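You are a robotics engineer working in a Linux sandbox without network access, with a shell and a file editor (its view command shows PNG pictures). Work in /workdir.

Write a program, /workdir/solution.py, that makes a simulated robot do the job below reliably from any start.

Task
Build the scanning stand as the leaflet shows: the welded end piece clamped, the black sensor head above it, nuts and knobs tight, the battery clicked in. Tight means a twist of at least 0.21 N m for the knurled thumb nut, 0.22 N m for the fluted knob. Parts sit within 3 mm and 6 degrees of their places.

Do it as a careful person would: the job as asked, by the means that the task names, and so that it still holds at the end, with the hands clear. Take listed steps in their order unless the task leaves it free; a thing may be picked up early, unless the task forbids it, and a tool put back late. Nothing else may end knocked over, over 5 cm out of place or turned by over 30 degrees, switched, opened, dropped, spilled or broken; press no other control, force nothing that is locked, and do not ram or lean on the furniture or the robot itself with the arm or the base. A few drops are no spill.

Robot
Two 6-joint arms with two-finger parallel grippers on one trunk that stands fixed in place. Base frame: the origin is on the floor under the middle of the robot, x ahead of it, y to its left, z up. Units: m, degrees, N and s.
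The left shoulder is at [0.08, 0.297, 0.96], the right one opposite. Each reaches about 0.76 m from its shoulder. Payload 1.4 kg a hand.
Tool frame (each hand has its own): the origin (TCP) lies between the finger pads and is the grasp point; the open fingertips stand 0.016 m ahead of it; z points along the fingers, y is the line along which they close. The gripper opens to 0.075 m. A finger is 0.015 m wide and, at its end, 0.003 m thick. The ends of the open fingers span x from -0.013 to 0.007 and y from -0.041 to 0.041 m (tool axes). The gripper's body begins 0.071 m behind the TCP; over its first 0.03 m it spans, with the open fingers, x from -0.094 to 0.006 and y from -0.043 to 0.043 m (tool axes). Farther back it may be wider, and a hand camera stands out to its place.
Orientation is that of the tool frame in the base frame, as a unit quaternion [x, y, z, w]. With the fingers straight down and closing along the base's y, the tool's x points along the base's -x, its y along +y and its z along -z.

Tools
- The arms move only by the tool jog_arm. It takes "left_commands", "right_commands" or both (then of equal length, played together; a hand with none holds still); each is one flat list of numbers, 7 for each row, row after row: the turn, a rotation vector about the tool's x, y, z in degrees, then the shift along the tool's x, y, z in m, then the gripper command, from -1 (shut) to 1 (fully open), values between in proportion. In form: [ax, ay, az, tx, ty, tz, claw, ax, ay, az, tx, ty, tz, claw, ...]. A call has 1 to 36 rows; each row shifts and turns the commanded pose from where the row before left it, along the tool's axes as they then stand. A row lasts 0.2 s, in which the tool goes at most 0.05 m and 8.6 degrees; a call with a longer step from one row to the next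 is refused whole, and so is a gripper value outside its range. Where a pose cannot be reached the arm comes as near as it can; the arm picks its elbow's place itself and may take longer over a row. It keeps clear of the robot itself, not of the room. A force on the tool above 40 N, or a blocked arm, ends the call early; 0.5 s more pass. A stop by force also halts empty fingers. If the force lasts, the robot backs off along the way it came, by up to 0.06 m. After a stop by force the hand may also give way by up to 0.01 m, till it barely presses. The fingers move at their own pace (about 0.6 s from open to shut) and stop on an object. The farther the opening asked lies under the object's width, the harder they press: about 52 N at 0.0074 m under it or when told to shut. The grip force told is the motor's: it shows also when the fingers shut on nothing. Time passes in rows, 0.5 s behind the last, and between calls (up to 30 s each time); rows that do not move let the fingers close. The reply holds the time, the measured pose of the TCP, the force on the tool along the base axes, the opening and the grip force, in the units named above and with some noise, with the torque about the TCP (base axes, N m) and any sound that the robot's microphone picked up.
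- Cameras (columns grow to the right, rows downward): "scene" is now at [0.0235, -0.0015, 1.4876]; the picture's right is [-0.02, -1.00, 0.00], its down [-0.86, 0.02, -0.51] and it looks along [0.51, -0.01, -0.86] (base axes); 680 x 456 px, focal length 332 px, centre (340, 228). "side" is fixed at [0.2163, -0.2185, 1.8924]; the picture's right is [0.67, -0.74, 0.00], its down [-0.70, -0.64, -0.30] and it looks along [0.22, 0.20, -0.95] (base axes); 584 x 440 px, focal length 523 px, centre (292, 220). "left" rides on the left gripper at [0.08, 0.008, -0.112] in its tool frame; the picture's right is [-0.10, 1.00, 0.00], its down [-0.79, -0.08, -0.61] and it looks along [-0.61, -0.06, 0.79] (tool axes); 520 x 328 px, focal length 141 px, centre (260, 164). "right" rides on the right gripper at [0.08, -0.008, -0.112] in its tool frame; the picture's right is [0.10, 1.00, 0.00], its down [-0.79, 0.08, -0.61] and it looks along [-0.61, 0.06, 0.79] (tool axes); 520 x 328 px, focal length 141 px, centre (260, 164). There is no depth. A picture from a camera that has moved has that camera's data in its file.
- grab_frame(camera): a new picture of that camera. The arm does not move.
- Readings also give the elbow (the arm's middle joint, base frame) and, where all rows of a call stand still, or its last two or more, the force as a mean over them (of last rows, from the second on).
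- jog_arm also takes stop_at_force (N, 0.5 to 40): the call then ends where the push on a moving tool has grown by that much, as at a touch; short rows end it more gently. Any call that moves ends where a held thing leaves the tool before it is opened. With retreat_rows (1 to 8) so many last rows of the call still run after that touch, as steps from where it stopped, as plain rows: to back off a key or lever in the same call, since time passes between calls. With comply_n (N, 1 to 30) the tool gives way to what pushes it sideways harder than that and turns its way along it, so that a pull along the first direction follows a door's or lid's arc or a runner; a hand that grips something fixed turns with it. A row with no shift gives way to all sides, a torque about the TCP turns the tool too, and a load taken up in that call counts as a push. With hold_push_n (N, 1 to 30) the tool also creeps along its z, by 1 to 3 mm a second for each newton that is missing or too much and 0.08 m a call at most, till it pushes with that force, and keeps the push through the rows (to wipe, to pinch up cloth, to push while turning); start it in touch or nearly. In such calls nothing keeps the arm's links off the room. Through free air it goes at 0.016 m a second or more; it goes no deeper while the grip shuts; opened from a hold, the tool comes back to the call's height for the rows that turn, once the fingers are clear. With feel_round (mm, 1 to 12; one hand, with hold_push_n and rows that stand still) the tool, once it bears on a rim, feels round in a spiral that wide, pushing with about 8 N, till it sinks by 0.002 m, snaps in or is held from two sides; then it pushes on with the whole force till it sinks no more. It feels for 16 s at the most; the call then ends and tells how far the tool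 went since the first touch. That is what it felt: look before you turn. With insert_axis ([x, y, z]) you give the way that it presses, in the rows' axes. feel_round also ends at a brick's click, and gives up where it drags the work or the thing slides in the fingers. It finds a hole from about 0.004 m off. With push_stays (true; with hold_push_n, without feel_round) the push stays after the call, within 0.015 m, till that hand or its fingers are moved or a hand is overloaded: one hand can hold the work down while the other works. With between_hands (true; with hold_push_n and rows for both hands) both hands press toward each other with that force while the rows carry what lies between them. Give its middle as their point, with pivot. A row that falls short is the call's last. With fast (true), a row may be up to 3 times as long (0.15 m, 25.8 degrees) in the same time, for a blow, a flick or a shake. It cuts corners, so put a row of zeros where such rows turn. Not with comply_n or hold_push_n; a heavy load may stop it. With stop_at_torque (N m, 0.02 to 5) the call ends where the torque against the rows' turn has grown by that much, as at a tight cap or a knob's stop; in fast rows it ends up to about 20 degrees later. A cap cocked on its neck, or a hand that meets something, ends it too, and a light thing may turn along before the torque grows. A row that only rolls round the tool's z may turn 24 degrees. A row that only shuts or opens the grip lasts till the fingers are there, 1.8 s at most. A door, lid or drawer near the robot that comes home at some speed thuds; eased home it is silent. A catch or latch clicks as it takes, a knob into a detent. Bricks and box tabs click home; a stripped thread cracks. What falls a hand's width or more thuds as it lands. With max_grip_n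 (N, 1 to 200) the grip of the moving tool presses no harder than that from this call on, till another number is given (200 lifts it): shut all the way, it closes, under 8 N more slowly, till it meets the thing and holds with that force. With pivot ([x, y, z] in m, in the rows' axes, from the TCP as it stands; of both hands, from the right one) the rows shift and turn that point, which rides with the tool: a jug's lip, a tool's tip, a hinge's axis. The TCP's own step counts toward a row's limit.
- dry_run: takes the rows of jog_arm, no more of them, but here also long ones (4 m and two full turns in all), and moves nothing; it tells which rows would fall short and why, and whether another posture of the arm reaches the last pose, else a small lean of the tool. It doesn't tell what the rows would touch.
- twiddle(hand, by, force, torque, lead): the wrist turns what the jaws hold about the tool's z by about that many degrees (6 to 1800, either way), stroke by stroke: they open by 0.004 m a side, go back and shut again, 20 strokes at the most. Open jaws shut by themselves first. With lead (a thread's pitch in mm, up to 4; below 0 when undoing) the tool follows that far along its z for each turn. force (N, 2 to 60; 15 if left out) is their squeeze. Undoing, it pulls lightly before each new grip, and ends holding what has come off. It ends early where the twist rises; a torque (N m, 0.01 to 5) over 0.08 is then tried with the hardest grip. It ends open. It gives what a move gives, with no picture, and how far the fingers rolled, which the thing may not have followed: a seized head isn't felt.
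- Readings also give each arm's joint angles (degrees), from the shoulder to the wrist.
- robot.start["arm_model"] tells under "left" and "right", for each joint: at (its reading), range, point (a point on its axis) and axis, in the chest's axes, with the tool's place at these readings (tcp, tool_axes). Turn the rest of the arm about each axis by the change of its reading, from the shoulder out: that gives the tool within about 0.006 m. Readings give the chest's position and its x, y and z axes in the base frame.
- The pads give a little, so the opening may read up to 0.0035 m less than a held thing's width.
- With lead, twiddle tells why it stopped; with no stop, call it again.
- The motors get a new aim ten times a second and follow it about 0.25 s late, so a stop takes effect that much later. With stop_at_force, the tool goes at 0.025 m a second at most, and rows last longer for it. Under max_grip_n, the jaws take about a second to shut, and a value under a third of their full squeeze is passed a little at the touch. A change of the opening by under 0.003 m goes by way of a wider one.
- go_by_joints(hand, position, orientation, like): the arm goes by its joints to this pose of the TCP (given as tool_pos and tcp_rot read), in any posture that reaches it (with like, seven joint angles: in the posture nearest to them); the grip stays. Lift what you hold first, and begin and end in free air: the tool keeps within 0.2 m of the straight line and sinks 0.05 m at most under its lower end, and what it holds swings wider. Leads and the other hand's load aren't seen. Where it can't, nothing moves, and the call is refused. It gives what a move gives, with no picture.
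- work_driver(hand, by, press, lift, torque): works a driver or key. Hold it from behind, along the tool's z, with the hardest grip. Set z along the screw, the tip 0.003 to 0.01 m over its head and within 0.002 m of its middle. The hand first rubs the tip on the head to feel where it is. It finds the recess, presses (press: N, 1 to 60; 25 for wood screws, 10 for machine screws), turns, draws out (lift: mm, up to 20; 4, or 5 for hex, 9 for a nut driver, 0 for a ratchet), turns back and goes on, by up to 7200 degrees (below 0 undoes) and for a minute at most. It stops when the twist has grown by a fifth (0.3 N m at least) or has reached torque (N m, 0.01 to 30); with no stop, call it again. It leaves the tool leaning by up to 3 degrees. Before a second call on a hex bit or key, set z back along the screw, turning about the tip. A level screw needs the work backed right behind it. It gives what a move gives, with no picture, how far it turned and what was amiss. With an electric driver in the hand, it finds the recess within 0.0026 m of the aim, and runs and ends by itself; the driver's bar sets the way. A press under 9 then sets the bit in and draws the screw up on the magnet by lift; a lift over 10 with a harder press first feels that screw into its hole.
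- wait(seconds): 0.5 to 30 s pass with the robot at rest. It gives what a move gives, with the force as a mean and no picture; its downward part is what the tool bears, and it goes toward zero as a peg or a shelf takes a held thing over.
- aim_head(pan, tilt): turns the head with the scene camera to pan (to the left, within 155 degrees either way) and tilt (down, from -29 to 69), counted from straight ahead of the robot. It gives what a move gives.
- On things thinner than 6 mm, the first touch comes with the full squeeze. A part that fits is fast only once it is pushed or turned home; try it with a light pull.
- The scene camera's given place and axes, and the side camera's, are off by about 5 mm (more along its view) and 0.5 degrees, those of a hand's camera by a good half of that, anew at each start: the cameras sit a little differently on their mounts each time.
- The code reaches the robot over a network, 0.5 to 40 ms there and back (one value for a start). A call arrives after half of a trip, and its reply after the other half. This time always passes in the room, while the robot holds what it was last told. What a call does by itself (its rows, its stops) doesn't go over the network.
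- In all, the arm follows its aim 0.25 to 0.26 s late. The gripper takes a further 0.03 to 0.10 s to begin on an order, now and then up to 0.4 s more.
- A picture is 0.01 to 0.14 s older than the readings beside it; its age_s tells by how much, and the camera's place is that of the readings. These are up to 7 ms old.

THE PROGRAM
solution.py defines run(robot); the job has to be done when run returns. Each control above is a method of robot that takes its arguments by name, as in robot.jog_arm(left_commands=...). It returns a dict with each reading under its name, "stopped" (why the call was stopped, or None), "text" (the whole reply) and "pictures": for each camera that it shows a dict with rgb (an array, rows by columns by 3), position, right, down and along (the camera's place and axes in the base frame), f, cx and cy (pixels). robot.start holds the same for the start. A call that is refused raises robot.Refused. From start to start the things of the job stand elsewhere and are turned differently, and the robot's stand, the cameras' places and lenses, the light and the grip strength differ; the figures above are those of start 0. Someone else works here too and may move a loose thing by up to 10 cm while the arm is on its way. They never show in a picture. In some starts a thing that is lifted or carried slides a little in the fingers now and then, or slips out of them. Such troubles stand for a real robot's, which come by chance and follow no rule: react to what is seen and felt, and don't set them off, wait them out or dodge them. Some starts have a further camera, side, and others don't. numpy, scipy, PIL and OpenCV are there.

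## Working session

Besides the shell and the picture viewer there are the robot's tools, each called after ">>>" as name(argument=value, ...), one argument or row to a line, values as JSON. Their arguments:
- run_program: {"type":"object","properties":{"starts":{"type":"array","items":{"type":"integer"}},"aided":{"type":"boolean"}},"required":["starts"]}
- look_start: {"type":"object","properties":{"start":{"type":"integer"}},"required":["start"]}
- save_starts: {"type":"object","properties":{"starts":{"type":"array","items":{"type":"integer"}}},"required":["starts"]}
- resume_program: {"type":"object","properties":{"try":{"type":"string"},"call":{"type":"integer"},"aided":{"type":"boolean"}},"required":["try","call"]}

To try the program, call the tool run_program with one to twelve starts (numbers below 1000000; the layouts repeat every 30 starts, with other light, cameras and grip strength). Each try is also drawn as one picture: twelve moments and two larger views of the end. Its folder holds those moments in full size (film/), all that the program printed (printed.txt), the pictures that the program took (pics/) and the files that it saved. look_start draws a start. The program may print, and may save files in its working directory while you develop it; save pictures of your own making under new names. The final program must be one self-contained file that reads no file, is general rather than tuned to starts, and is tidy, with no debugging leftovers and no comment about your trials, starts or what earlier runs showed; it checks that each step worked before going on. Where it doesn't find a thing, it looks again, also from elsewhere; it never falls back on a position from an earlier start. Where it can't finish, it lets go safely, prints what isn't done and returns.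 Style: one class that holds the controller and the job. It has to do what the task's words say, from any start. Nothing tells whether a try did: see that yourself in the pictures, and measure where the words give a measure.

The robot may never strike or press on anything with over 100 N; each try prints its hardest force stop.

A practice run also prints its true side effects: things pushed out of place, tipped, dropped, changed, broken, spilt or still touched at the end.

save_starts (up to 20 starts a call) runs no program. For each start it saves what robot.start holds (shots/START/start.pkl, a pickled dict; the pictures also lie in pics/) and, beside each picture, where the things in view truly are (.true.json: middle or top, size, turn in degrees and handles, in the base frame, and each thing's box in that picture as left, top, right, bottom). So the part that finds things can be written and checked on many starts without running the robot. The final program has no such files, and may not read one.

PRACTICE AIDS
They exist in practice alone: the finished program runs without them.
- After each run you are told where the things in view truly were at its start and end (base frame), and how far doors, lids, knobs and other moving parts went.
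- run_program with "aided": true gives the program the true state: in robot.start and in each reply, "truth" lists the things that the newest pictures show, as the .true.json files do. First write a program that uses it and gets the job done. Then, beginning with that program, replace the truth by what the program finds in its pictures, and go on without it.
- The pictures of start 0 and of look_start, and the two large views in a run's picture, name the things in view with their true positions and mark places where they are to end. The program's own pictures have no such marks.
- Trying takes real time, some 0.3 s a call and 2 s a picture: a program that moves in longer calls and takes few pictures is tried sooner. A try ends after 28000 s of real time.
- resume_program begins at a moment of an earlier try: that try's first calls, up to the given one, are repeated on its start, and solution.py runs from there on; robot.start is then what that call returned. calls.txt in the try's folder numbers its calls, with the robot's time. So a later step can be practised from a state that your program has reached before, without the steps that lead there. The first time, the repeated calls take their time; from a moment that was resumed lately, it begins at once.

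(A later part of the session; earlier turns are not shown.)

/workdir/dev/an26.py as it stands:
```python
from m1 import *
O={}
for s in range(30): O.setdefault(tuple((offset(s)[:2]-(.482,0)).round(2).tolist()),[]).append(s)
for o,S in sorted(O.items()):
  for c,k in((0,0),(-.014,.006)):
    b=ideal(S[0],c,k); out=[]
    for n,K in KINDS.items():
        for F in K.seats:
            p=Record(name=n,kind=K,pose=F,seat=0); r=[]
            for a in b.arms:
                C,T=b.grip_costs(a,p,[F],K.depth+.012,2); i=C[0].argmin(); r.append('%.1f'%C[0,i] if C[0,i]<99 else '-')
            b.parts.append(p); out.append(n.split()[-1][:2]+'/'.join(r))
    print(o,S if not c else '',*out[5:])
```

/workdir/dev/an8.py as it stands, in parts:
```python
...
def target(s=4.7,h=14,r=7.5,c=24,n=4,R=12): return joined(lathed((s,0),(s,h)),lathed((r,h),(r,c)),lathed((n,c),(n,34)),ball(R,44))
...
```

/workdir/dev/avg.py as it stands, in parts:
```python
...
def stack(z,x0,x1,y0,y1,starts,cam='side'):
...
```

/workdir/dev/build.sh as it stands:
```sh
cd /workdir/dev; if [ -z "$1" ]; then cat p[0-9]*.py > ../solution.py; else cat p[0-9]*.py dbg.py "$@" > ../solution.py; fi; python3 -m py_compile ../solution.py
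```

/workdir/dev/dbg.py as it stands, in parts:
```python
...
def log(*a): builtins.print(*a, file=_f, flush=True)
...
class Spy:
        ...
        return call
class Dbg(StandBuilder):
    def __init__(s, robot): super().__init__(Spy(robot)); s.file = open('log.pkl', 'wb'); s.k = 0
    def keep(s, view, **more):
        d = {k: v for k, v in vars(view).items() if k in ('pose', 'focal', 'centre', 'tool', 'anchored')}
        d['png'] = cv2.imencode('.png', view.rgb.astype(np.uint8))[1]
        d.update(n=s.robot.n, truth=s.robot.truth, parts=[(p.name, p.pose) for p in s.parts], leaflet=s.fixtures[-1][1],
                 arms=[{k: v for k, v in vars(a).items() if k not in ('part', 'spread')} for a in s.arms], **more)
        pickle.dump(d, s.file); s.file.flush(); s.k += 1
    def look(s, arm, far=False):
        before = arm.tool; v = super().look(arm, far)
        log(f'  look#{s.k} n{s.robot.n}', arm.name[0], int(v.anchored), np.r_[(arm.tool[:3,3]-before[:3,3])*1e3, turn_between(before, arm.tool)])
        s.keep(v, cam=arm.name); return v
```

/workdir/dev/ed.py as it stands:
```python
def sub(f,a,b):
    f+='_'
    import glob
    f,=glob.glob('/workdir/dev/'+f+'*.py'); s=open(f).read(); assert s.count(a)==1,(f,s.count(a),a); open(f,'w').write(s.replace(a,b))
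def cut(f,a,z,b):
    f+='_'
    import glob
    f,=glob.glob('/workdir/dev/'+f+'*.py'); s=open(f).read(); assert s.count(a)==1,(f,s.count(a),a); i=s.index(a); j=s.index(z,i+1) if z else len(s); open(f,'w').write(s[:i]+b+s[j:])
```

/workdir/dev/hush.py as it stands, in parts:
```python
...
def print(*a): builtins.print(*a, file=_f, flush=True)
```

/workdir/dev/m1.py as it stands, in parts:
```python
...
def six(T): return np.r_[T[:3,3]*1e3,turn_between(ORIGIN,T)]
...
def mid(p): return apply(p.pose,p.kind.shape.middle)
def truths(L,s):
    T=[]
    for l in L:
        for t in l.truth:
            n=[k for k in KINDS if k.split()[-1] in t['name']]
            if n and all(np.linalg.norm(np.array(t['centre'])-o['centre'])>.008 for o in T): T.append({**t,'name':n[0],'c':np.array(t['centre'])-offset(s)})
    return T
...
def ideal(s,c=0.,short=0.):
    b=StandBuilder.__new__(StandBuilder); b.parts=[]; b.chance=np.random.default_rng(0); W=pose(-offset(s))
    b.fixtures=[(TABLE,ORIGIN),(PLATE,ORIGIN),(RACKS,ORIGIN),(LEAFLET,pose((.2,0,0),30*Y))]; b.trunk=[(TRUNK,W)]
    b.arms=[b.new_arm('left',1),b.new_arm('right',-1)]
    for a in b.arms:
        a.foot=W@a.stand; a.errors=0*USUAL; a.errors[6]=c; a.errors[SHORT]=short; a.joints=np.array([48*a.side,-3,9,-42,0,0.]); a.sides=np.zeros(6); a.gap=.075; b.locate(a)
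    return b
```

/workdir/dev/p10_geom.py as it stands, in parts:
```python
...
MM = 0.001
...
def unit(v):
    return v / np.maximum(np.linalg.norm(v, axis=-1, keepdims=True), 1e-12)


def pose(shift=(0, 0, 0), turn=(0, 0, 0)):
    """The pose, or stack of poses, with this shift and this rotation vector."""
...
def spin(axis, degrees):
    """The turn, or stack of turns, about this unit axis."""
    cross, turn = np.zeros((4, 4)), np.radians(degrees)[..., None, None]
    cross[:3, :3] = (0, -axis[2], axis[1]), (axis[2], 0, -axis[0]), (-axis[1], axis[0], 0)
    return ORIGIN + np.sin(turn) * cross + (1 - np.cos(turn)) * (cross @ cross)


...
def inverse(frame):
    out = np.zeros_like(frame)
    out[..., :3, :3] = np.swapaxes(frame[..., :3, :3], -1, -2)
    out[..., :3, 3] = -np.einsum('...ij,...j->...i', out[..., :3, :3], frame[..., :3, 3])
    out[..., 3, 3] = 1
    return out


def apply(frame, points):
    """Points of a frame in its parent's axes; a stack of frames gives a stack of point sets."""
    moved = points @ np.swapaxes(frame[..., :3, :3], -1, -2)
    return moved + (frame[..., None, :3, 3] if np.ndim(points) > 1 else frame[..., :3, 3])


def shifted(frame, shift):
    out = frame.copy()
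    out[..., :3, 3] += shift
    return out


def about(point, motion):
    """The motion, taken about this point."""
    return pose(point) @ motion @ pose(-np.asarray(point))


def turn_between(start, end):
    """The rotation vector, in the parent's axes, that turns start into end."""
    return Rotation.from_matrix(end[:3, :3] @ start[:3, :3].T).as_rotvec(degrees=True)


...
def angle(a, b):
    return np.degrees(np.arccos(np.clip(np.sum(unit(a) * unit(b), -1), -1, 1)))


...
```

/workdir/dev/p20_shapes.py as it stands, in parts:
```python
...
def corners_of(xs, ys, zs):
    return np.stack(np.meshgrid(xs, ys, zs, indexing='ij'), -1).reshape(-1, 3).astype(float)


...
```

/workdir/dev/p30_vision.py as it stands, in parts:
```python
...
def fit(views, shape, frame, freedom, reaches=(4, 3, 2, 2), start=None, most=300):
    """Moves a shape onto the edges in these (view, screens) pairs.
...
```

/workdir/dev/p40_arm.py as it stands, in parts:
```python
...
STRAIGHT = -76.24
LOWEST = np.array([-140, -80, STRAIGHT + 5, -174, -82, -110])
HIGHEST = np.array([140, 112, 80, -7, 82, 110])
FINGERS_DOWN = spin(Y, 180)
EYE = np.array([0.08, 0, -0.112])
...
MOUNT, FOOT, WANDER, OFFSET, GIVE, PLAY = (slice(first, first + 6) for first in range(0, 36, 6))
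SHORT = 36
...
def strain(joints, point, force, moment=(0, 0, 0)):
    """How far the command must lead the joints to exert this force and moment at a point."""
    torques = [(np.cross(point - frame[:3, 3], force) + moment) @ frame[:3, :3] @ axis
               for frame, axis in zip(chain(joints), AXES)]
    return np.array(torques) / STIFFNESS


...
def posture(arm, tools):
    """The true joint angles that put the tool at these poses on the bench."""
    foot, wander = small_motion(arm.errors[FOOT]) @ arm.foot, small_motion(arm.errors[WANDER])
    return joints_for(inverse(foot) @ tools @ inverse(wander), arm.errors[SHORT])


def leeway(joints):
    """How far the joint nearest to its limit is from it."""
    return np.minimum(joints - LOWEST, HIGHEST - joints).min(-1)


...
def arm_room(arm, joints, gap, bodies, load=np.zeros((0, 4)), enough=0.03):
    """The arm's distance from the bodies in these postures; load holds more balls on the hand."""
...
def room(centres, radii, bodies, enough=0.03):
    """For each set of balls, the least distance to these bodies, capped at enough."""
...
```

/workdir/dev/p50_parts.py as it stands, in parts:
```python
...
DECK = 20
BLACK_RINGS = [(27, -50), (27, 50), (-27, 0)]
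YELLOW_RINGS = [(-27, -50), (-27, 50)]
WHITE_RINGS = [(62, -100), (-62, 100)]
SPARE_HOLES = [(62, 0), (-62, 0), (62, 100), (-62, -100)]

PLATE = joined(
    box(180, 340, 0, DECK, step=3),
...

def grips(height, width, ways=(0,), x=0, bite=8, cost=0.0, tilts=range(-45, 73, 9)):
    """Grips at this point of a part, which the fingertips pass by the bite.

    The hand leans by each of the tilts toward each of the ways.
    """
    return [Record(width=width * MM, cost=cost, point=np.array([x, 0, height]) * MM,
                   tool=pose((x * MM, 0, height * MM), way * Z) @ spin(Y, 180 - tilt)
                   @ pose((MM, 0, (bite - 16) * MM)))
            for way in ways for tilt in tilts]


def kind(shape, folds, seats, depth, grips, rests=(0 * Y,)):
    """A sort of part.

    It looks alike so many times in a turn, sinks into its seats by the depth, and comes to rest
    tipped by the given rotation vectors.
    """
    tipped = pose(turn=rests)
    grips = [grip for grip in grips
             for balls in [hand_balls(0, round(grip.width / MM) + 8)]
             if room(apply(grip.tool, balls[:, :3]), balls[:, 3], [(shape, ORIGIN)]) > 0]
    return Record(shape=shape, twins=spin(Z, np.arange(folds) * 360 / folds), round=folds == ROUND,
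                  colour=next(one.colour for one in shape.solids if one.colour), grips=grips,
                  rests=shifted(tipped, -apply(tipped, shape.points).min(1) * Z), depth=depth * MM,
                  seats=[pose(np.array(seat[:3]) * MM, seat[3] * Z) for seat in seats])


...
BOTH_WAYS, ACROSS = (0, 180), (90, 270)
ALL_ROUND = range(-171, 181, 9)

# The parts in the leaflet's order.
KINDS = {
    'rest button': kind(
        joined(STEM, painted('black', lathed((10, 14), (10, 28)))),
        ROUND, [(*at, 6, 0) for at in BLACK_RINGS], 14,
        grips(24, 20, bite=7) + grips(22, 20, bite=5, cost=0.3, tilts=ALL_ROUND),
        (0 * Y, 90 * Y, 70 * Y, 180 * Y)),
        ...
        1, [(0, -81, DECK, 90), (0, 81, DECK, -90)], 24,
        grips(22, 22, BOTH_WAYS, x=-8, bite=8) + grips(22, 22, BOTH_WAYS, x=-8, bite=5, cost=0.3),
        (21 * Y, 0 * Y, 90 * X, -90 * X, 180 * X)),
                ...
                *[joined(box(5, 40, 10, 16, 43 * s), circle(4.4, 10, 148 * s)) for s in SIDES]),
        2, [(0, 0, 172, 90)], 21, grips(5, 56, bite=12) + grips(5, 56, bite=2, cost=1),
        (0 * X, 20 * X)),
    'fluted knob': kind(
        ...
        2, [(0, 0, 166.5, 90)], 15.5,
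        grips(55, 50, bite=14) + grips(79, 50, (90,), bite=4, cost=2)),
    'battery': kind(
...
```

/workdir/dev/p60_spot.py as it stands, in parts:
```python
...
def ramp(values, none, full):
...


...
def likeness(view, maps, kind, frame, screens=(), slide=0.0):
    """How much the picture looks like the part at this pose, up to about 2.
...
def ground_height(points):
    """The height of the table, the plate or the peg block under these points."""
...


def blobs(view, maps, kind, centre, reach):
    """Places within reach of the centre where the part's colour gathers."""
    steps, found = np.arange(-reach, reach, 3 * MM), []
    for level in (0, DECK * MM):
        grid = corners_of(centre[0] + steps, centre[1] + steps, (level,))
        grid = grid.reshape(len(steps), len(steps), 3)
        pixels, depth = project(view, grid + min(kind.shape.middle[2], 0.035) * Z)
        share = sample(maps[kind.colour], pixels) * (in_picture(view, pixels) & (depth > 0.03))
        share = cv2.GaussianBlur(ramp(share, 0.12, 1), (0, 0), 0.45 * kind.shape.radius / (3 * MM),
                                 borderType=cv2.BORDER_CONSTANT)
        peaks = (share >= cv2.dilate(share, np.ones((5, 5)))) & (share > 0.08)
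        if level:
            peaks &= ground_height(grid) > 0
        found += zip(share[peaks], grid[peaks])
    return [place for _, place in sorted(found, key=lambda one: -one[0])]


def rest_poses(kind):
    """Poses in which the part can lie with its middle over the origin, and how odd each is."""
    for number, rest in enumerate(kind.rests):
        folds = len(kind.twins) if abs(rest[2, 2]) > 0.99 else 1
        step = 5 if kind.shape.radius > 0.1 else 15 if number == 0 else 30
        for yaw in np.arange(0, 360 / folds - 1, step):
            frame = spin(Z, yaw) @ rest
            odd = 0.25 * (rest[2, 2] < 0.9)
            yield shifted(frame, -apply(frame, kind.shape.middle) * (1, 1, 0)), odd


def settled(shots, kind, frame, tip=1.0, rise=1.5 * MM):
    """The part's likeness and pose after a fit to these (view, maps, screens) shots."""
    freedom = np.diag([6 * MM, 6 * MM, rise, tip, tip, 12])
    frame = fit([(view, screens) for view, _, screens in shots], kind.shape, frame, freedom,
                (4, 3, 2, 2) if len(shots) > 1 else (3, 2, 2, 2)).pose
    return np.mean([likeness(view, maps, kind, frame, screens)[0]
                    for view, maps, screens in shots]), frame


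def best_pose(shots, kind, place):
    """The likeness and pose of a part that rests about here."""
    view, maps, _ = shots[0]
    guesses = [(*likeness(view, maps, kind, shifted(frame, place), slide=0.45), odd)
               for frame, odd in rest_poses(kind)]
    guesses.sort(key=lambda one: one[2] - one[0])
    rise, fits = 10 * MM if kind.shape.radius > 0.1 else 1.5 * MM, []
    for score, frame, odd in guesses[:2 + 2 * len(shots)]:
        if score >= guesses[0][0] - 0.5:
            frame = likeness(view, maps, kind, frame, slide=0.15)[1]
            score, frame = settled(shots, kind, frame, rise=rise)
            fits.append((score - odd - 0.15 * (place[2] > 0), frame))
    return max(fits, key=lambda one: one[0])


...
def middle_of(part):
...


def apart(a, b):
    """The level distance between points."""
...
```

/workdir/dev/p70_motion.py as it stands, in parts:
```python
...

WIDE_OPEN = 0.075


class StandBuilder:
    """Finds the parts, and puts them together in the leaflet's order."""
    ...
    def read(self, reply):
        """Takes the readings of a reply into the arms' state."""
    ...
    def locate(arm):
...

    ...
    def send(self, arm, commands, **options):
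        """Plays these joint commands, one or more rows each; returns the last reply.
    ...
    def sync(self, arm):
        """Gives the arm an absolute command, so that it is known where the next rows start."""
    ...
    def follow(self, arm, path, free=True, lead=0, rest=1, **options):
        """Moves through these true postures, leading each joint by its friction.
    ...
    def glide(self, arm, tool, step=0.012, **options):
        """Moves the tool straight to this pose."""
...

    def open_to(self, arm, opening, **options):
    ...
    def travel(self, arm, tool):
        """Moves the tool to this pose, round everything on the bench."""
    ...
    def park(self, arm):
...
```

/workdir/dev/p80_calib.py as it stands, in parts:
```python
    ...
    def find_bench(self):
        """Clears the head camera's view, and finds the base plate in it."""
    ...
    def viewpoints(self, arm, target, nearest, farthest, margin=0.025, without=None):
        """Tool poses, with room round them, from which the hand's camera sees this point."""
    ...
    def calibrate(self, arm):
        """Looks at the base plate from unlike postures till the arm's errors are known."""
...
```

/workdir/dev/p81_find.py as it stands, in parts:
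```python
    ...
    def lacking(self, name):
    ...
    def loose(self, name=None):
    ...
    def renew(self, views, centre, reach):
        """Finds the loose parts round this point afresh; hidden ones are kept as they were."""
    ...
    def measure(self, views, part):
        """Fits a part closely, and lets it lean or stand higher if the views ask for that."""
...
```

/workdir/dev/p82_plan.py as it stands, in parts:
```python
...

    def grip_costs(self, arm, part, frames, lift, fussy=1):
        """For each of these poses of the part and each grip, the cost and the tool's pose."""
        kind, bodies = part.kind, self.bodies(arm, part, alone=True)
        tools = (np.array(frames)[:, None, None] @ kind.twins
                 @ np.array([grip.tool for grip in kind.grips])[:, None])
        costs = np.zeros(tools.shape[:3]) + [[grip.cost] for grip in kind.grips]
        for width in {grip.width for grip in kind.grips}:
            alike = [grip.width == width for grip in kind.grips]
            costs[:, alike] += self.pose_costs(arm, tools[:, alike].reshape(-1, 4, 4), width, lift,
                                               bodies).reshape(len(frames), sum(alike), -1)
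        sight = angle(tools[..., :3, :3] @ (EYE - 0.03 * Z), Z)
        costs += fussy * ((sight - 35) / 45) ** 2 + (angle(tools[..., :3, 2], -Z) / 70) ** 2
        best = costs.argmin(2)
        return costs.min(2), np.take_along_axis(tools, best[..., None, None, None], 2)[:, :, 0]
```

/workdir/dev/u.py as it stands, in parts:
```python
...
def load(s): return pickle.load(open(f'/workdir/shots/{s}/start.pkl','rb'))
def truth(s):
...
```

```bash
cd /workdir/dev; python3 - <<'E'
from ed import *
import re,glob
sub('p40',"""LOWEST = np.array([-140, -80, STRAIGHT + 5, -174, -82, -110])
HIGHEST = np.array([140, 112, 80, -7, 82, 110])""","""LOWEST = np.array([-140, -80, STRAIGHT + 8, -174, -84, -117])
HIGHEST = np.array([140, 115, 80, -4, 84, 117])""")
sub('p40','''def leeway(joints):
    """How far the joint nearest to its limit is from it."""
    return np.minimum(joints - LOWEST, HIGHEST - joints).min(-1)''','''def leeway(arm, joints):
    """How far the joint nearest to its limit is from it, be it truly or as it reads."""
    both = np.array([joints, joints - arm.errors[OFFSET]])
    return np.minimum(both - LOWEST, HIGHEST - both).min((0, -1))''')
for f in glob.glob('p[78]*.py'):
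    s=open(f).read(); open(f,'w').write(s.replace('leeway(','leeway(arm, '))
cut('p50','def grips(','def kind(','''def grips(height, width, ways=(0,), xs=(0,), bite=8, cost=0.0, tilts=range(-63, 73, 9)):
    """Grips at these points of a part, which the fingertips pass by the bite.

    The hand leans by each of the tilts toward each of the ways.
    """
    return [Record(width=width * MM, cost=cost, point=np.array([x, 0, height]) * MM,
                   tool=pose((x * MM, 0, height * MM), way * Z) @ spin(Y, 180 - tilt)
                   @ pose((MM, 0, (bite - 16) * MM)))
            for x in xs for way in ways for tilt in tilts]


''')
sub('p50',"grips(22, 22, BOTH_WAYS, x=-8, bite=8) + grips(22, 22, BOTH_WAYS, x=-8, bite=5, cost=0.3),","grips(22, 22, BOTH_WAYS, (-8,)) + grips(22, 22, BOTH_WAYS, (-8,), bite=5, cost=0.3),")
sub('p50',"""21, grips(5, 56, bite=12) + grips(5, 56, bite=2, cost=1),
        (0 * X, 20 * X)),""","""21,
        grips(5, 56, bite=12) + grips(8, 56, bite=5, cost=1)
        + grips(5, 56, xs=(-25, 25), bite=12, cost=3), (0 * X, 20 * X)),""")
sub('p50',"grips(55, 50, bite=14) + grips(79, 50, (90,), bite=4, cost=2)),","""grips(55, 50, bite=14) + grips(62, 50, xs=(-20, 20), bite=14, cost=2)
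        + grips(82, 50, (90,), bite=4, cost=4)),""")
E
sed -i 's/^for o,S in sorted(O.items()):/for o,S in [(o,S) for o,S in sorted(O.items()) if o[1]==0]:/' an26.py; python3 an26.py
```

```text
(0.0, 0.0) [0, 1, 3, 5, 13, 16, 24, 28, 29] pi0.3/0.3 cl1.3/0.1 cl0.1/1.3 nu1.1/0.1 nu0.1/1.1 ta1.7/0.2 ta0.0/0.4 po3.0/0.2 po0.2/3.0 br1.3/1.3 kn2.5/0.5 kn0.5/2.5 he2.0/2.0 ba1.8/1.8
(0.0, 0.0)  pi0.6/0.6 cl1.8/0.1 cl0.1/1.8 nu1.4/0.1 nu0.1/1.4 ta2.0/0.4 ta0.0/0.6 po3.6/0.2 po0.2/3.6 br2.6/2.6 kn3.1/0.5 kn0.5/3.1 he2.4/2.4 ba2.2/2.2
(0.05, 0.0) [9, 22] pi1.2/1.2 cl3.4/0.5 cl0.5/3.4 nu1.7/0.5 nu0.5/1.7 ta2.6/0.6 ta0.0/0.7 po4.3/0.4 po0.4/4.3 br2.4/2.4 kn3.4/1.0 kn1.0/3.4 he2.3/2.3 ba2.5/2.5
(0.05, 0.0)  pi1.7/1.7 cl-/0.7 cl0.7/- nu2.0/0.8 nu0.8/2.0 ta3.0/1.0 ta0.0/1.0 po5.4/0.6 po0.6/5.4 br-/- kn3.7/1.0 kn1.0/3.7 he6.9/6.9 ba3.0/3.0
```

```bash
cd /workdir/dev; python3 - <<'E'
from ed import *
sub('p82',"        sight = angle(tools[..., :3, :3] @ (EYE - 0.03 * Z), Z)\n","        sight = angle(apply(tools, EYE) - np.array(frames)[:, None, None, :3, 3], Z)\n")
sub('p82','''    def grip_costs(self, arm, part, frames, lift, fussy=1):
        """For each of these poses of the part and each grip, the cost and the tool's pose."""
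        kind, bodies = part.kind, self.bodies(arm, part, alone=True)
        tools = (np.array(frames)[:, None, None] @ kind.twins
                 @ np.array([grip.tool for grip in kind.grips])[:, None])
        costs = np.zeros(tools.shape[:3]) + [[grip.cost] for grip in kind.grips]
        for width in {grip.width for grip in kind.grips}:
            alike = [grip.width == width for grip in kind.grips]
''','''    def grip_costs(self, arm, part, frames, grips, fussy=1):
        """For each of these poses of the part and each grip, the cost and the tool's pose."""
        bodies, lift = self.bodies(arm, part, alone=True), part.kind.depth + 0.01
        tools = (np.array(frames)[:, None, None] @ part.kind.twins
                 @ np.array([grip.tool for grip in grips])[:, None])
        costs = np.zeros(tools.shape[:3]) + [[grip.cost] for grip in grips]
        for width in {grip.width for grip in grips}:
            alike = [grip.width == width for grip in grips]
''')
sub('p60','''def blobs(''','''def higher_than(level, bodies):
    """The bodies without those of their solids that end at this level or under it."""
    return [(Record(points=shape.points, solids=[
        one for one in shape.solids if apply(frame, one.corners)[:, 2].max() > level + MM]), frame)
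        for shape, frame in bodies]


def blobs(''')
E
cat >> p82_plan.py <<'E'

    def stations(self, part, rests):
        """Free poses, on the table or the plate, in which the part can rest for a new grip."""
        shape, bodies = part.kind.shape, self.bodies(None, part, alone=True)
        spots = corners_of(np.arange(-0.185, 0.1, 0.015), np.arange(-0.48, 0.49, 0.015), (0,))
        spots[:, 2] = ground_height(spots)
        free, stations = np.zeros(len(spots)), []
        for level in (0, DECK * MM):
            on = np.isclose(spots[:, 2], level)
            free[on] = room(spots[on, None] + np.outer((0.004, 0.025, 0.05), Z), 0,
                            higher_than(level, bodies), 0.12)
        merit = np.minimum(free, shape.radius + 0.025) - 0.05 * apart(spots, -0.08 * X)
        for _ in range(9):
            spot = spots[np.argmax(merit)]
            merit[apart(spots, spot) < 0.075] = -1
            frames = shifted(np.array([frame for frame, _ in rest_poses(part.kind, rests, 22.5)]),
                             spot)
            points = apply(frames, shape.points)
            feet = points[..., 2] < spot[2] + MM
            borne = (np.isclose(ground_height(points), spot[2]) & (points[..., 0] > -0.22)
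                     & (apart(points[..., None, :], HOLES).min(-1) > 0.007))
            spare = room(points, 0, higher_than(spot[2], bodies))
            stations += [Record(pose=frame, depth=0, seat=None, cost=1 - 30 * more)
                         for frame, more, firm in zip(frames, spare, (borne | ~feet).all(1))
                         if firm and more > 0.008]
        return stations

    def sockets(self, part):
        """Empty holes of the plate in which the part can stand for a new grip."""
        frames = {'square post': part.kind.seats}.get(part.name, [])
        if part.name in PEGS:
            frames = pose(np.c_[SPARE_HOLES, [6] * 4] * MM)
        return [Record(pose=frame, depth=part.kind.depth, seat=None, cost=0) for frame in frames
                if all(apart(other.pose[:3, 3], frame[:3, 3]) > 0.02 for other in self.parts)]

    def plan(self, part, goal):
        """The arm, grip and target of the first move on the cheapest way of a part to its goal."""
        kind, targets = part.kind, [Record(pose=part.pose, cost=0), goal]
        costs = np.array([[self.grip_costs(arm, part, [one.pose], kind.grips, fussy)[0][0]
                           for arm in self.arms] for one, fussy in zip(targets, (0.5, 2))])
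        standing = part.name in PEGS or part.name == 'square post'
        for stage, enough in enumerate((2 * MOVE_COST + 0.5, 4 * MOVE_COST, np.inf)):
            sums = costs[:, None] + costs
            moves = sums.min((2, 3)) + MOVE_COST + [one.cost for one in targets]
            total, then = dijkstra(moves.T, indices=1, return_predecessors=True)
            if total[0] < enough:
                arm, grip = np.unravel_index(sums[0, then[0]].argmin(), costs.shape[1:])
                return self.arms[arm], kind.grips[grip], targets[then[0]]
            more = (self.stations(part, kind.rests[1:]) if stage else self.sockets(part)
                    if standing else self.stations(part, kind.rests[:1]))
            if more and stage < 2:
                targets += more
                costs = np.r_[costs, np.stack([
                    self.grip_costs(arm, part, [one.pose for one in more], kind.grips)[0]
                    for arm in self.arms], 1)]
        return None
E
python3 - <<'E'
from ed import *
cut('p60','def rest_poses','def settled','''def rest_poses(kind, rests, step):
    """Poses in which the part can lie with its middle over the origin, and how odd each is."""
    for rest in rests:
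        folds = len(kind.twins) if abs(rest[2, 2]) > 0.99 else 1
        odd = 0.25 * (rest[2, 2] < 0.9)
        for yaw in np.arange(0, 360 / folds - 1, 30 if odd else step):
            frame = spin(Z, yaw) @ rest
            yield shifted(frame, -apply(frame, kind.shape.middle) * (1, 1, 0)), odd


''')
sub('p60',"for frame, odd in rest_poses(kind)]","for frame, odd in rest_poses(kind, kind.rests, 5 if kind.shape.radius > 0.1 else 15)]")
sub('p50',"SPARE_HOLES = [(62, 0), (-62, 0), (62, 100), (-62, -100)]\n","""SPARE_HOLES = [(62, 0), (-62, 0), (62, 100), (-62, -100)]
HOLES = np.array([(*at, 0) for at in BLACK_RINGS + YELLOW_RINGS + WHITE_RINGS + SPARE_HOLES]) * MM
""")
sub('p50',"ALL_ROUND = range(-171, 181, 9)\n","ALL_ROUND = range(-171, 181, 9)\nPEGS = ('rest button', 'locating pin', 'reference target')\n")
sub('p70',"WIDE_OPEN = 0.075\n","WIDE_OPEN = 0.075\nMOVE_COST = 2.5\n")
E
cat >> p81_find.py <<'E'

    def take_turn(self, arm):
        """Gets the other arm out of this one's way."""
        for other in self.arms:
            if other is not arm:
                self.park(other)

    def close_views(self, point, size, without=None):
        """Two pictures of a place, from unlike sides, by the nearer hand."""
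        arm = min(self.arms, key=lambda one: apart(one.foot[:3, 3], point))
        self.take_turn(arm)
        arm.opening, views = WIDE_OPEN, []
        tools = np.vstack([self.viewpoints(arm, point, near + size, near + size + 0.08,
                                           without=without) for near in (0.13, 0.21, 0.29)])
        if not len(tools):
            raise RuntimeError('no hand can look there')
        eyes = apply(tools, EYE) - point
        cost = (np.abs(angle(eyes, Z) - 33) / 20 + np.linalg.norm(eyes, axis=1) * 12
                + np.abs(posture(arm, tools) - arm.posture).max(1) / 150)
        for _ in range(2):
            best = np.argmin(cost)
            self.travel(arm, tools[best])
            views.append(self.look(arm))
            cost += 3 * ramp(angle(eyes, eyes[best]), 50, 0)
        return views

    def find(self, name, near):
        """A loose part of this kind, freshly seen from close by."""
        for _ in range(6):
            if not self.loose(name):
                self.spot([self.overview()], 0.1 * X, 0.64, [name])
            if not self.loose(name):
                break
            part = min(self.loose(name), key=lambda one: apart(middle_of(one), near))
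            middle = middle_of(part)
            views = self.close_views(middle + 0.01 * Z, part.kind.shape.radius, part)
            self.renew(views, middle, 0.06)
            for part in self.loose(name):
                if apart(middle_of(part), middle) < 0.03:
                    self.measure(views, part)
                    return part
        raise RuntimeError(f'no {name} is to be found')
E
cat > p83_handle.py <<'E'

    # -------------------------------------------------------- handling

    def approach(self, arm, tool, within=0.8 * MM):
        """Glides to a pose, and makes up for what friction leaves undone."""
        for _ in range(3):
            self.glide(arm, tool)
            if np.linalg.norm(arm.tool[:3, 3] - tool[:3, 3]) < within:
                break

    def track(self, arm, part):
        """Looks whether a part is still where it was, and refines its pose."""
        shots = self.shots([self.look(arm)], part)
        turn = 0.01 if part.kind.round and abs(part.pose[2, 2]) > 0.95 else 2
        best = fit([shots[0][::2]], part.kind.shape, part.pose,
                   np.diag([2 * MM, 2 * MM, MM, 0.3, 0.3, turn]), (5, 4, 3, 2, 2, 2))
        if best.count > 30 and likeness(*shots[0][:2], part.kind, best.pose, shots[0][2])[0] < 0:
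            raise RuntimeError(f'the {part.name} has been moved')
        part.pose = best.pose
        return best

    def pick(self, arm, part, grip):
        self.take_turn(arm)
        tool = self.grip_costs(arm, part, [part.pose], [grip], 0.5)[1][0, 0]
        grasp, bodies = inverse(part.pose) @ tool, self.bodies(arm, part)
        top = apply(part.pose, part.kind.shape.points)[:, 2].max()
        hover = max(top + 0.022 - tool[2, 3], 0.025)
        way = posture(arm, np.array([shifted(tool, up * Z) for up in (0, hover / 2, hover)]))
        arm.opening = max((min(grip.width + more * MM, WIDE_OPEN) for more in (24, 17, 10)),
                          key=lambda gap: round(min(arm_room(arm, way, gap, bodies).min(), 0.005), 3))
        self.travel(arm, shifted(tool, hover * Z))
        for up in (0.008, 0):
            self.track(arm, part)
            self.approach(arm, shifted(part.pose @ grasp, up * Z), 1.2 * MM + up)
        self.open_to(arm, 0, max_grip_n=200)
        if abs(arm.gap - grip.width + MM) > 0.005:
            raise RuntimeError(f'the fingers missed the {part.name}')
        hold = inverse(arm.tool) @ part.pose
        point = apply(hold, grip.point)
        across = hold[:3, :3] @ grasp[:3, 1]
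        hold = about(point, pose(-point[1] * Y, unit(np.cross(across, Y)) * angle(across, Y))) @ hold
        arm.part, arm.hold, arm.grip = part, hold, grip
        self.glide(arm, shifted(arm.tool, (part.kind.depth + 0.01) * Z), step=0.008)

    def feel_hold(self, arm, slack=1.0):
        """Looks how the part sits in the fingers."""
        part, view = arm.part, self.look(arm)
        axes, freedom = arm.tool[:3, :3], np.zeros((6, 6))
        turns = axes * (1, 2.5, 0.01 if part.kind.round else 0.7)
        lever = middle_of(part) - apply(part.pose, arm.grip.point)
        freedom[:3, :3] = axes * (1.2 * MM, 0.5 * MM, 1.2 * MM)
        freedom[:, 3:] = np.r_[np.cross(np.radians(turns.T), lever).T, turns]
        best = fit([(view, view.robot + self.bodies(arm)[1:])], part.kind.shape, part.pose,
                   freedom * slack, (5, 4, 3, 2, 2, 2))
        arm.hold = inverse(arm.tool) @ best.pose
        self.locate(arm)
        return best

    def place(self, arm, target):
        part = arm.part
        self.feel_hold(arm)
        grip = Record(**{**vars(arm.grip), 'tool': inverse(arm.hold)})
        goal = self.grip_costs(arm, part, [target.pose], [grip], 2)[1][0, 0] @ arm.hold

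        def tool_at(height):
            return shifted(goal, height * Z) @ inverse(arm.hold)

        self.travel(arm, tool_at(target.depth + 0.01))
        self.feel_hold(arm)
        self.insert(arm, goal, target.depth, tool_at)
        self.release(arm)
        part.pose, part.seat = goal, target.seat

    def release(self, arm):
        part = arm.part
        self.follow(arm, [arm.posture], free=False)
        arm.part = None
        self.open_to(arm, arm.gap + 0.012)
        top = apply(part.pose, part.kind.shape.points)[:, 2].max()
        self.glide(arm, shifted(arm.tool, np.clip(top + 0.022 - arm.tool[2, 3], 0.02, 0.04) * Z))
E
python3 - <<'E'
s=open('dbg.py').read()
s=s[:s.index('class Dbg')]+'''def short(x):
    if isinstance(x, Record): return getattr(x, 'name', None) or (f'found {x.found:.2f}/{x.count} amt {x.amounts}' if hasattr(x, 'found') else f'grip{six(x.tool)}' if hasattr(x, 'width') else f'target{six(x.pose)} seat {x.seat}' if hasattr(x, 'seat') else 'R')
    if isinstance(x, np.ndarray): return str(six(x) if x.shape == (4, 4) else x * 1e3)
    if isinstance(x, (list, tuple)): return ' '.join(short(y) for y in x)
    return f'{x:.4g}' if isinstance(x, float) else '' if callable(x) or isinstance(x, dict) or x is None else str(x)
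class Dbg(StandBuilder):
    def __init__(s, robot): super().__init__(Spy(robot)); s.file = open('log.pkl', 'wb'); s.k = 0; s.depth = 0
    def keep(s, view, **more):
        d = {k: v for k, v in vars(view).items() if k in ('pose', 'focal', 'centre', 'anchored')}
        d['png'] = cv2.imencode('.png', view.rgb.astype(np.uint8))[1]
        d.update(n=s.robot.n, truth=s.robot.truth, parts=[(p.name, p.pose, p.seat) for p in s.parts], leaflet=s.fixtures[-1][1],
                 held=[(a.part.name, a.part.pose) for a in s.arms if a.part],
                 arms=[{k: v for k, v in vars(a).items() if k not in ('part', 'spread')} for a in s.arms], **more)
        pickle.dump(d, s.file); s.file.flush(); s.k += 1
    def look(s, arm, far=False):
        before = arm.tool; v = super().look(arm, far)
        log('  ' * s.depth + f'look#{s.k}', arm.name[0], *([np.r_[(arm.tool[:3,3]-before[:3,3])*1e3, turn_between(before, arm.tool)]] if v.anchored else []))
        s.keep(v, cam=arm.name); return v
    def overview(s):
        v = super().overview(); log('  ' * s.depth + f'scene#{s.k}'); s.keep(v, cam='scene'); return v
    def read(s, r):
        extra = [l for l in r.get('text', '').split('\\n') if l and not l.startswith(('t:', 'left_', 'right_', 'chest', 'head pan'))]
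        if hasattr(s, 'k') and (extra or r.get('stopped')): log('  ' * s.depth + f'!! n{s.robot.n}', r.get('stopped'), '|', ' / '.join(extra)[:400])
        return super().read(r)
    def checkpoint(s):
        s.read(s.robot.wait(seconds=.5))
        for p in s.parts: del p.kind
        pickle.dump({k: v for k, v in vars(s).items() if k not in ('robot', 'file', 'k', 'depth')}, open(f'state{s.robot.n}.pkl', 'wb')); log('CHECKPOINT', s.robot.n)
        for p in s.parts: p.kind = KINDS[p.name]
    def restore(s, path):
        vars(s).update(pickle.load(open(path, 'rb'))); s.robot.n = int(path.split('state')[-1][:-4])
        for p in s.parts: p.kind = KINDS[p.name]
        s.read(s.robot.start)
def traced(name, entry):
    def call(s, *a, **k):
        if entry: log('  ' * s.depth + f'{name} n{s.robot.n} t{s.robot.t:.0f}', short(a))
        s.depth += entry
        try: out = getattr(StandBuilder, name)(s, *a, **k)
        except RuntimeError as e: log('  ' * s.depth + 'RAISED', name, e); raise
        finally: s.depth -= entry
        if short(out): log('  ' * (s.depth + entry) + name + ' ->', short(out))
        return out
    if hasattr(StandBuilder, name): setattr(Dbg, name, call)
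for _n in 'calibrate find plan pick place insert release screw recover verify fetch survey fit_part'.split(): traced(_n, 1)
for _n in 'track feel_hold'.split(): traced(_n, 0)
'''
open('dbg.py','w').write(s)
E
cat > e8.py <<'E'
def insert(s,arm,goal,depth,tool_at):
    part=arm.part
    off=lambda: np.r_[(part.pose[:3,3]-goal[:3,3]-depth*Z)*1e3,turn_between(goal,part.pose)]
    if depth==0:
        s.approach(arm,tool_at(.003)); s.glide(arm,tool_at(-.001),step=.002,free=False); log('   set',off()); return
    for k in range(5):
        s.approach(arm,tool_at(depth+.003),.5*MM); log('   above',off())
        s.glide(arm,tool_at(depth-.005),step=.002,free=False); log('   down',off(),arm.force)
        s.feel_hold(arm,.5); log('   seen',off())
        if off()[2]<-2.7: break
        s.glide(arm,tool_at(depth+.008))
    else:
        s.approach(arm,tool_at(depth+.002),.5*MM)
        r=s.send(arm,[arm.command]*3,hold_push_n=8,feel_round=4,insert_axis=(arm.tool[:3,:3].T@-Z).tolist()); arm.command=None; s.read(r); log('   felt',off(),arm.force); s.sync(arm); s.feel_hold(arm); log('   seen',off())
    s.glide(arm,tool_at(-.003),step=.003,free=False); log('   bottom',off(),arm.force)
    for f in (8,16):
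        s.follow(arm,[posture(arm,tool_at(-.002))],free=False,lead=strain(arm.posture,apply(inverse(arm.foot),part.pose[:3,3]),-f*Z),rest=3); log('   press',f,off(),arm.force)
    s.feel_hold(arm,.5); log('   seen',off())
StandBuilder.insert=insert; traced('insert',1)
def run(robot):
    s=Dbg(robot); s.find_bench(); s.spot([s.overview()],.1*X,.64,KINDS); log('lack',[n for n in KINDS if s.lacking(n)])
    for a in s.arms: s.calibrate(a); log(a.errors[OFFSET],a.errors[SHORT])
    try:
        for name in list(KINDS)[:4]:
            for i,F in enumerate(KINDS[name].seats):
                s.checkpoint(); goal=Record(pose=F,depth=KINDS[name].depth,seat=i,cost=0); near=F[:3,3]
                for k in range(4):
                    part=s.find(name,near); arm,grip,target=s.plan(part,goal); s.pick(arm,part,grip); s.place(arm,target); near=part.pose[:3,3]
                    if target is goal: break
        s.checkpoint()
    except Exception: log(traceback.format_exc())
E
sh build.sh e8.py; cat > an28.py <<'E'
from m1 import *
def layout(s,c=0,k=0):
    b=ideal(s,c,k)
    for t in truths([Record(truth=u.truth(s))],s):
        K=KINDS[t['name']]; F=pose(t['c'],(t['yaw']+180*('clamp' in t['name']))*Z)@spin(Y,t['tilt'])@pose(-K.shape.middle); b.parts.append(Record(name=t['name'],kind=K,pose=F,seat=None))
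        low=apply(F,K.shape.points)[:,2].min()
        if abs(low)<.003 or low<0: F[2,3]-=low
    return b
if __name__=='__main__':
  for s in map(int,sys.argv[1:]):
    b=layout(s); out=[]; t0=time.time()
    for n,K in KINDS.items():
        for i,F in enumerate(K.seats):
            goal=Record(pose=F,depth=K.depth,seat=i,cost=0); o=''
            if not b.loose(n): b.parts.append(Record(name=n,kind=K,pose=F,seat=i)); continue
            p=min(b.loose(n),key=lambda p:apart(mid(p),F[:3,3]))
            for k in range(5):
                st=b.plan(p,goal)
                if st is None: o+='X'; break
                o+=st[0].name[0]; p.pose=st[2].pose
                if st[2] is goal: break
            p.pose,p.seat=F,i; out.append(n.split()[-1][:2]+':'+o)
    print(s,f'{time.time()-t0:.0f}s',*out,flush=True)
E
python3 an28.py 1 8 9
```

```text
1 9s bu:r bu:l bu:l pi:l pi:l pi:rr cl:X cl:l nu:r nu:l ta:l ta:l po:l po:l br:r he:r
8 65s bu:lr bu:l bu:l pi:r pi:l pi:r cl:r cl:l nu:l nu:l ta:l ta:l po:l po:l br:r he:r
9 14s bu:lr bu:l bu:l pi:l pi:l pi:r cl:lr cl:X nu:l nu:l ta:l ta:l po:l po:l br:rr he:rr
```

```bash
cd /workdir/dev; python3 - <<'E'
from ed import *
sub('p50',"grips(22, 22, BOTH_WAYS, (-8,), bite=5, cost=0.3)","grips(25, 22, BOTH_WAYS, (-8,), bite=6, cost=0.3)")
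E
sh build.sh e8.py; python3 an28.py 1 9
```

```text
1 6s bu:r bu:l bu:l pi:l pi:l pi:rr cl:lr cl:l nu:r nu:l ta:l ta:l po:l po:l br:r he:r
9 9s bu:lr bu:l bu:l pi:l pi:l pi:r cl:lr cl:l nu:l nu:l ta:l ta:l po:l po:l br:rr he:rr
```

>>> run_program(
  starts=[1,8,9],
  aided=true,
)

```text
start 1: the program ran to its end; ended at 392 s after 192 calls; force stops 0; side effects: none; picture: runs/014_start1/film.png
truly, at the start (base frame, m): rest button middle [0.265, 0.123, 0.754], turned -148.0 degrees; rest button middle [0.358, 0.453, 0.754], turned 86.0 degrees; rest button middle [0.462, 0.491, 0.754], turned -93.0 degrees; locating pin middle [0.399, 0.476, 0.761], turned 137.0 degrees; locating pin middle [0.324, 0.186, 0.761], turned 11.0 degrees; reference target middle [0.518, 0.325, 0.768], turned -163.0 degrees; reference target middle [0.52, 0.227, 0.768], turned 118.0 degrees; welded end piece middle [0.366, -0.265, 0.761], turned 62.0 degrees; strap clamp middle [0.277, 0.414, 0.746], turned 101.0 degrees; strap clamp middle [0.492, 0.395, 0.754], turned 77.0 degrees; square post middle [0.595, 0.35, 0.83], turned -90.0 degrees; square post middle [0.595, 0.286, 0.83], turned -90.0 degrees; sensor bridge middle [0.326, 0.0, 0.762], turned -90.0 degrees; black sensor head middle [0.505, -0.295, 0.78], turned 130.0 degrees; knurled thumb nut middle [0.284, 0.212, 0.748], turned 173.0 degrees; knurled thumb nut middle [0.428, 0.412, 0.748], turned -81.0 degrees
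truly, at the end (base frame, m): rest button middle [0.497, -0.038, 0.772], turned 44.0 degrees; rest button middle [0.496, 0.04, 0.772], turned -37.0 degrees; rest button middle [0.455, 0.0, 0.762], turned 120.0 degrees; locating pin middle [0.399, 0.476, 0.761], turned 137.0 degrees; locating pin middle [0.424, -0.011, 0.783], turned 9.0 degrees; reference target middle [0.518, 0.325, 0.768], turned -163.0 degrees; reference target middle [0.52, 0.227, 0.768], turned 118.0 degrees; welded end piece middle [0.366, -0.265, 0.761], turned 62.0 degrees; strap clamp middle [0.277, 0.414, 0.746], turned 101.0 degrees; strap clamp middle [0.492, 0.395, 0.754], turned 77.0 degrees; square post middle [0.595, 0.35, 0.83], turned -90.0 degrees; square post middle [0.595, 0.286, 0.83], turned -90.0 degrees; sensor bridge middle [0.326, 0.0, 0.762], turned -90.0 degrees; black sensor head middle [0.505, -0.295, 0.78], turned 130.0 degrees; knurled thumb nut middle [0.284, 0.212, 0.748], turned 173.0 degrees; knurled thumb nut middle [0.428, 0.412, 0.748], turned -81.0 degrees

start 8: the program ran to its end; ended at 384 s after 235 calls; force stops 0; side effects: none; picture: runs/014_start8/film.png
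truly, at the start (base frame, m): rest button middle [0.283, 0.386, 0.754], turned 64.0 degrees; rest button middle [0.59, 0.077, 0.754], turned 139.0 degrees; rest button middle [0.445, 0.415, 0.754], turned -12.0 degrees; locating pin middle [0.279, 0.195, 0.761], turned -37.0 degrees; locating pin middle [0.642, 0.325, 0.761], turned 5.0 degrees; reference target middle [0.559, 0.171, 0.768], turned -69.0 degrees; reference target middle [0.444, 0.263, 0.768], turned 103.0 degrees; welded end piece middle [0.388, -0.538, 0.761], turned -9.0 degrees; strap clamp middle [0.536, 0.424, 0.746], turned -100.0 degrees; strap clamp middle [0.478, 0.191, 0.746], turned 55.0 degrees; square post middle [0.595, 0.3, 0.83], turned -90.0 degrees; square post middle [0.595, 0.236, 0.83], turned -90.0 degrees; sensor bridge middle [0.326, -0.05, 0.762], turned -90.0 degrees; black sensor head middle [0.374, -0.279, 0.78], turned -66.0 degrees; knurled thumb nut middle [0.292, 0.313, 0.748], turned -146.0 degrees; knurled thumb nut middle [0.541, 0.229, 0.748], turned -98.0 degrees
truly, at the end (base frame, m): rest button middle [0.455, -0.05, 0.762], turned -95.0 degrees; rest button middle [0.509, -0.1, 0.762], turned 95.0 degrees; rest button middle [0.517, -0.006, 0.776], turned 34.0 degrees; locating pin middle [0.455, -0.1, 0.768], turned -29.0 degrees; locating pin middle [0.642, 0.325, 0.761], turned 5.0 degrees; reference target middle [0.559, 0.171, 0.768], turned -69.0 degrees; reference target middle [0.444, 0.263, 0.768], turned 103.0 degrees; welded end piece middle [0.388, -0.538, 0.761], turned -9.0 degrees; strap clamp middle [0.536, 0.424, 0.746], turned -100.0 degrees; strap clamp middle [0.478, 0.191, 0.746], turned 55.0 degrees; square post middle [0.595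, 0.3, 0.83], turned -90.0 degrees; square post middle [0.595, 0.236, 0.83], turned -90.0 degrees; sensor bridge middle [0.326, -0.05, 0.762], turned -90.0 degrees; black sensor head middle [0.374, -0.279, 0.78], turned -66.0 degrees; knurled thumb nut middle [0.292, 0.313, 0.748], turned -146.0 degrees; knurled thumb nut middle [0.541, 0.229, 0.748], turned -98.0 degrees

start 9: the program ran to its end; ended at 252 s after 126 calls; force stops 1, the hardest at 40 N; side effects: none; picture: runs/014_start9/film.png
truly, at the start (base frame, m): rest button middle [0.319, 0.471, 0.754], turned 7.0 degrees; rest button middle [0.502, 0.262, 0.754], turned -151.0 degrees; rest button middle [0.579, 0.23, 0.754], turned 176.0 degrees; locating pin middle [0.542, 0.431, 0.761], turned -114.0 degrees; locating pin middle [0.49, 0.196, 0.761], turned -163.0 degrees; reference target middle [0.531, 0.512, 0.768], turned 40.0 degrees; reference target middle [0.655, 0.144, 0.768], turned 24.0 degrees; welded end piece middle [0.388, -0.374, 0.761], turned -24.0 degrees; strap clamp middle [0.488, 0.355, 0.754], turned -150.0 degrees; strap clamp middle [0.567, 0.375, 0.754], turned -90.0 degrees; square post middle [0.645, 0.35, 0.83], turned -90.0 degrees; square post middle [0.645, 0.286, 0.83], turned -90.0 degrees; sensor bridge middle [0.376, 0.0, 0.762], turned -90.0 degrees; black sensor head middle [0.488, -0.217, 0.78], turned 60.0 degrees; knurled thumb nut middle [0.328, 0.241, 0.748], turned 153.0 degrees; knurled thumb nut middle [0.568, 0.29, 0.748], turned 24.0 degrees
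truly, at the end (base frame, m): rest button middle [0.319, 0.471, 0.754], turned 7.0 degrees; rest button middle [0.502, 0.262, 0.754], turned -151.0 degrees; rest button middle [0.42, -0.116, 0.754], turned -60.0 degrees; locating pin middle [0.542, 0.431, 0.761], turned -114.0 degrees; locating pin middle [0.49, 0.196, 0.761], turned -163.0 degrees; reference target middle [0.531, 0.512, 0.768], turned 40.0 degrees; reference target middle [0.655, 0.144, 0.768], turned 24.0 degrees; welded end piece middle [0.388, -0.374, 0.761], turned -24.0 degrees; strap clamp middle [0.488, 0.355, 0.754], turned -150.0 degrees; strap clamp middle [0.567, 0.375, 0.754], turned -90.0 degrees; square post middle [0.645, 0.35, 0.83], turned -90.0 degrees; square post middle [0.645, 0.286, 0.83], turned -90.0 degrees; sensor bridge middle [0.376, 0.0, 0.762], turned -90.0 degrees; black sensor head middle [0.488, -0.217, 0.78], turned 60.0 degrees; knurled thumb nut middle [0.328, 0.241, 0.748], turned 153.0 degrees; knurled thumb nut middle [0.568, 0.29, 0.748], turned 24.0 degrees
```

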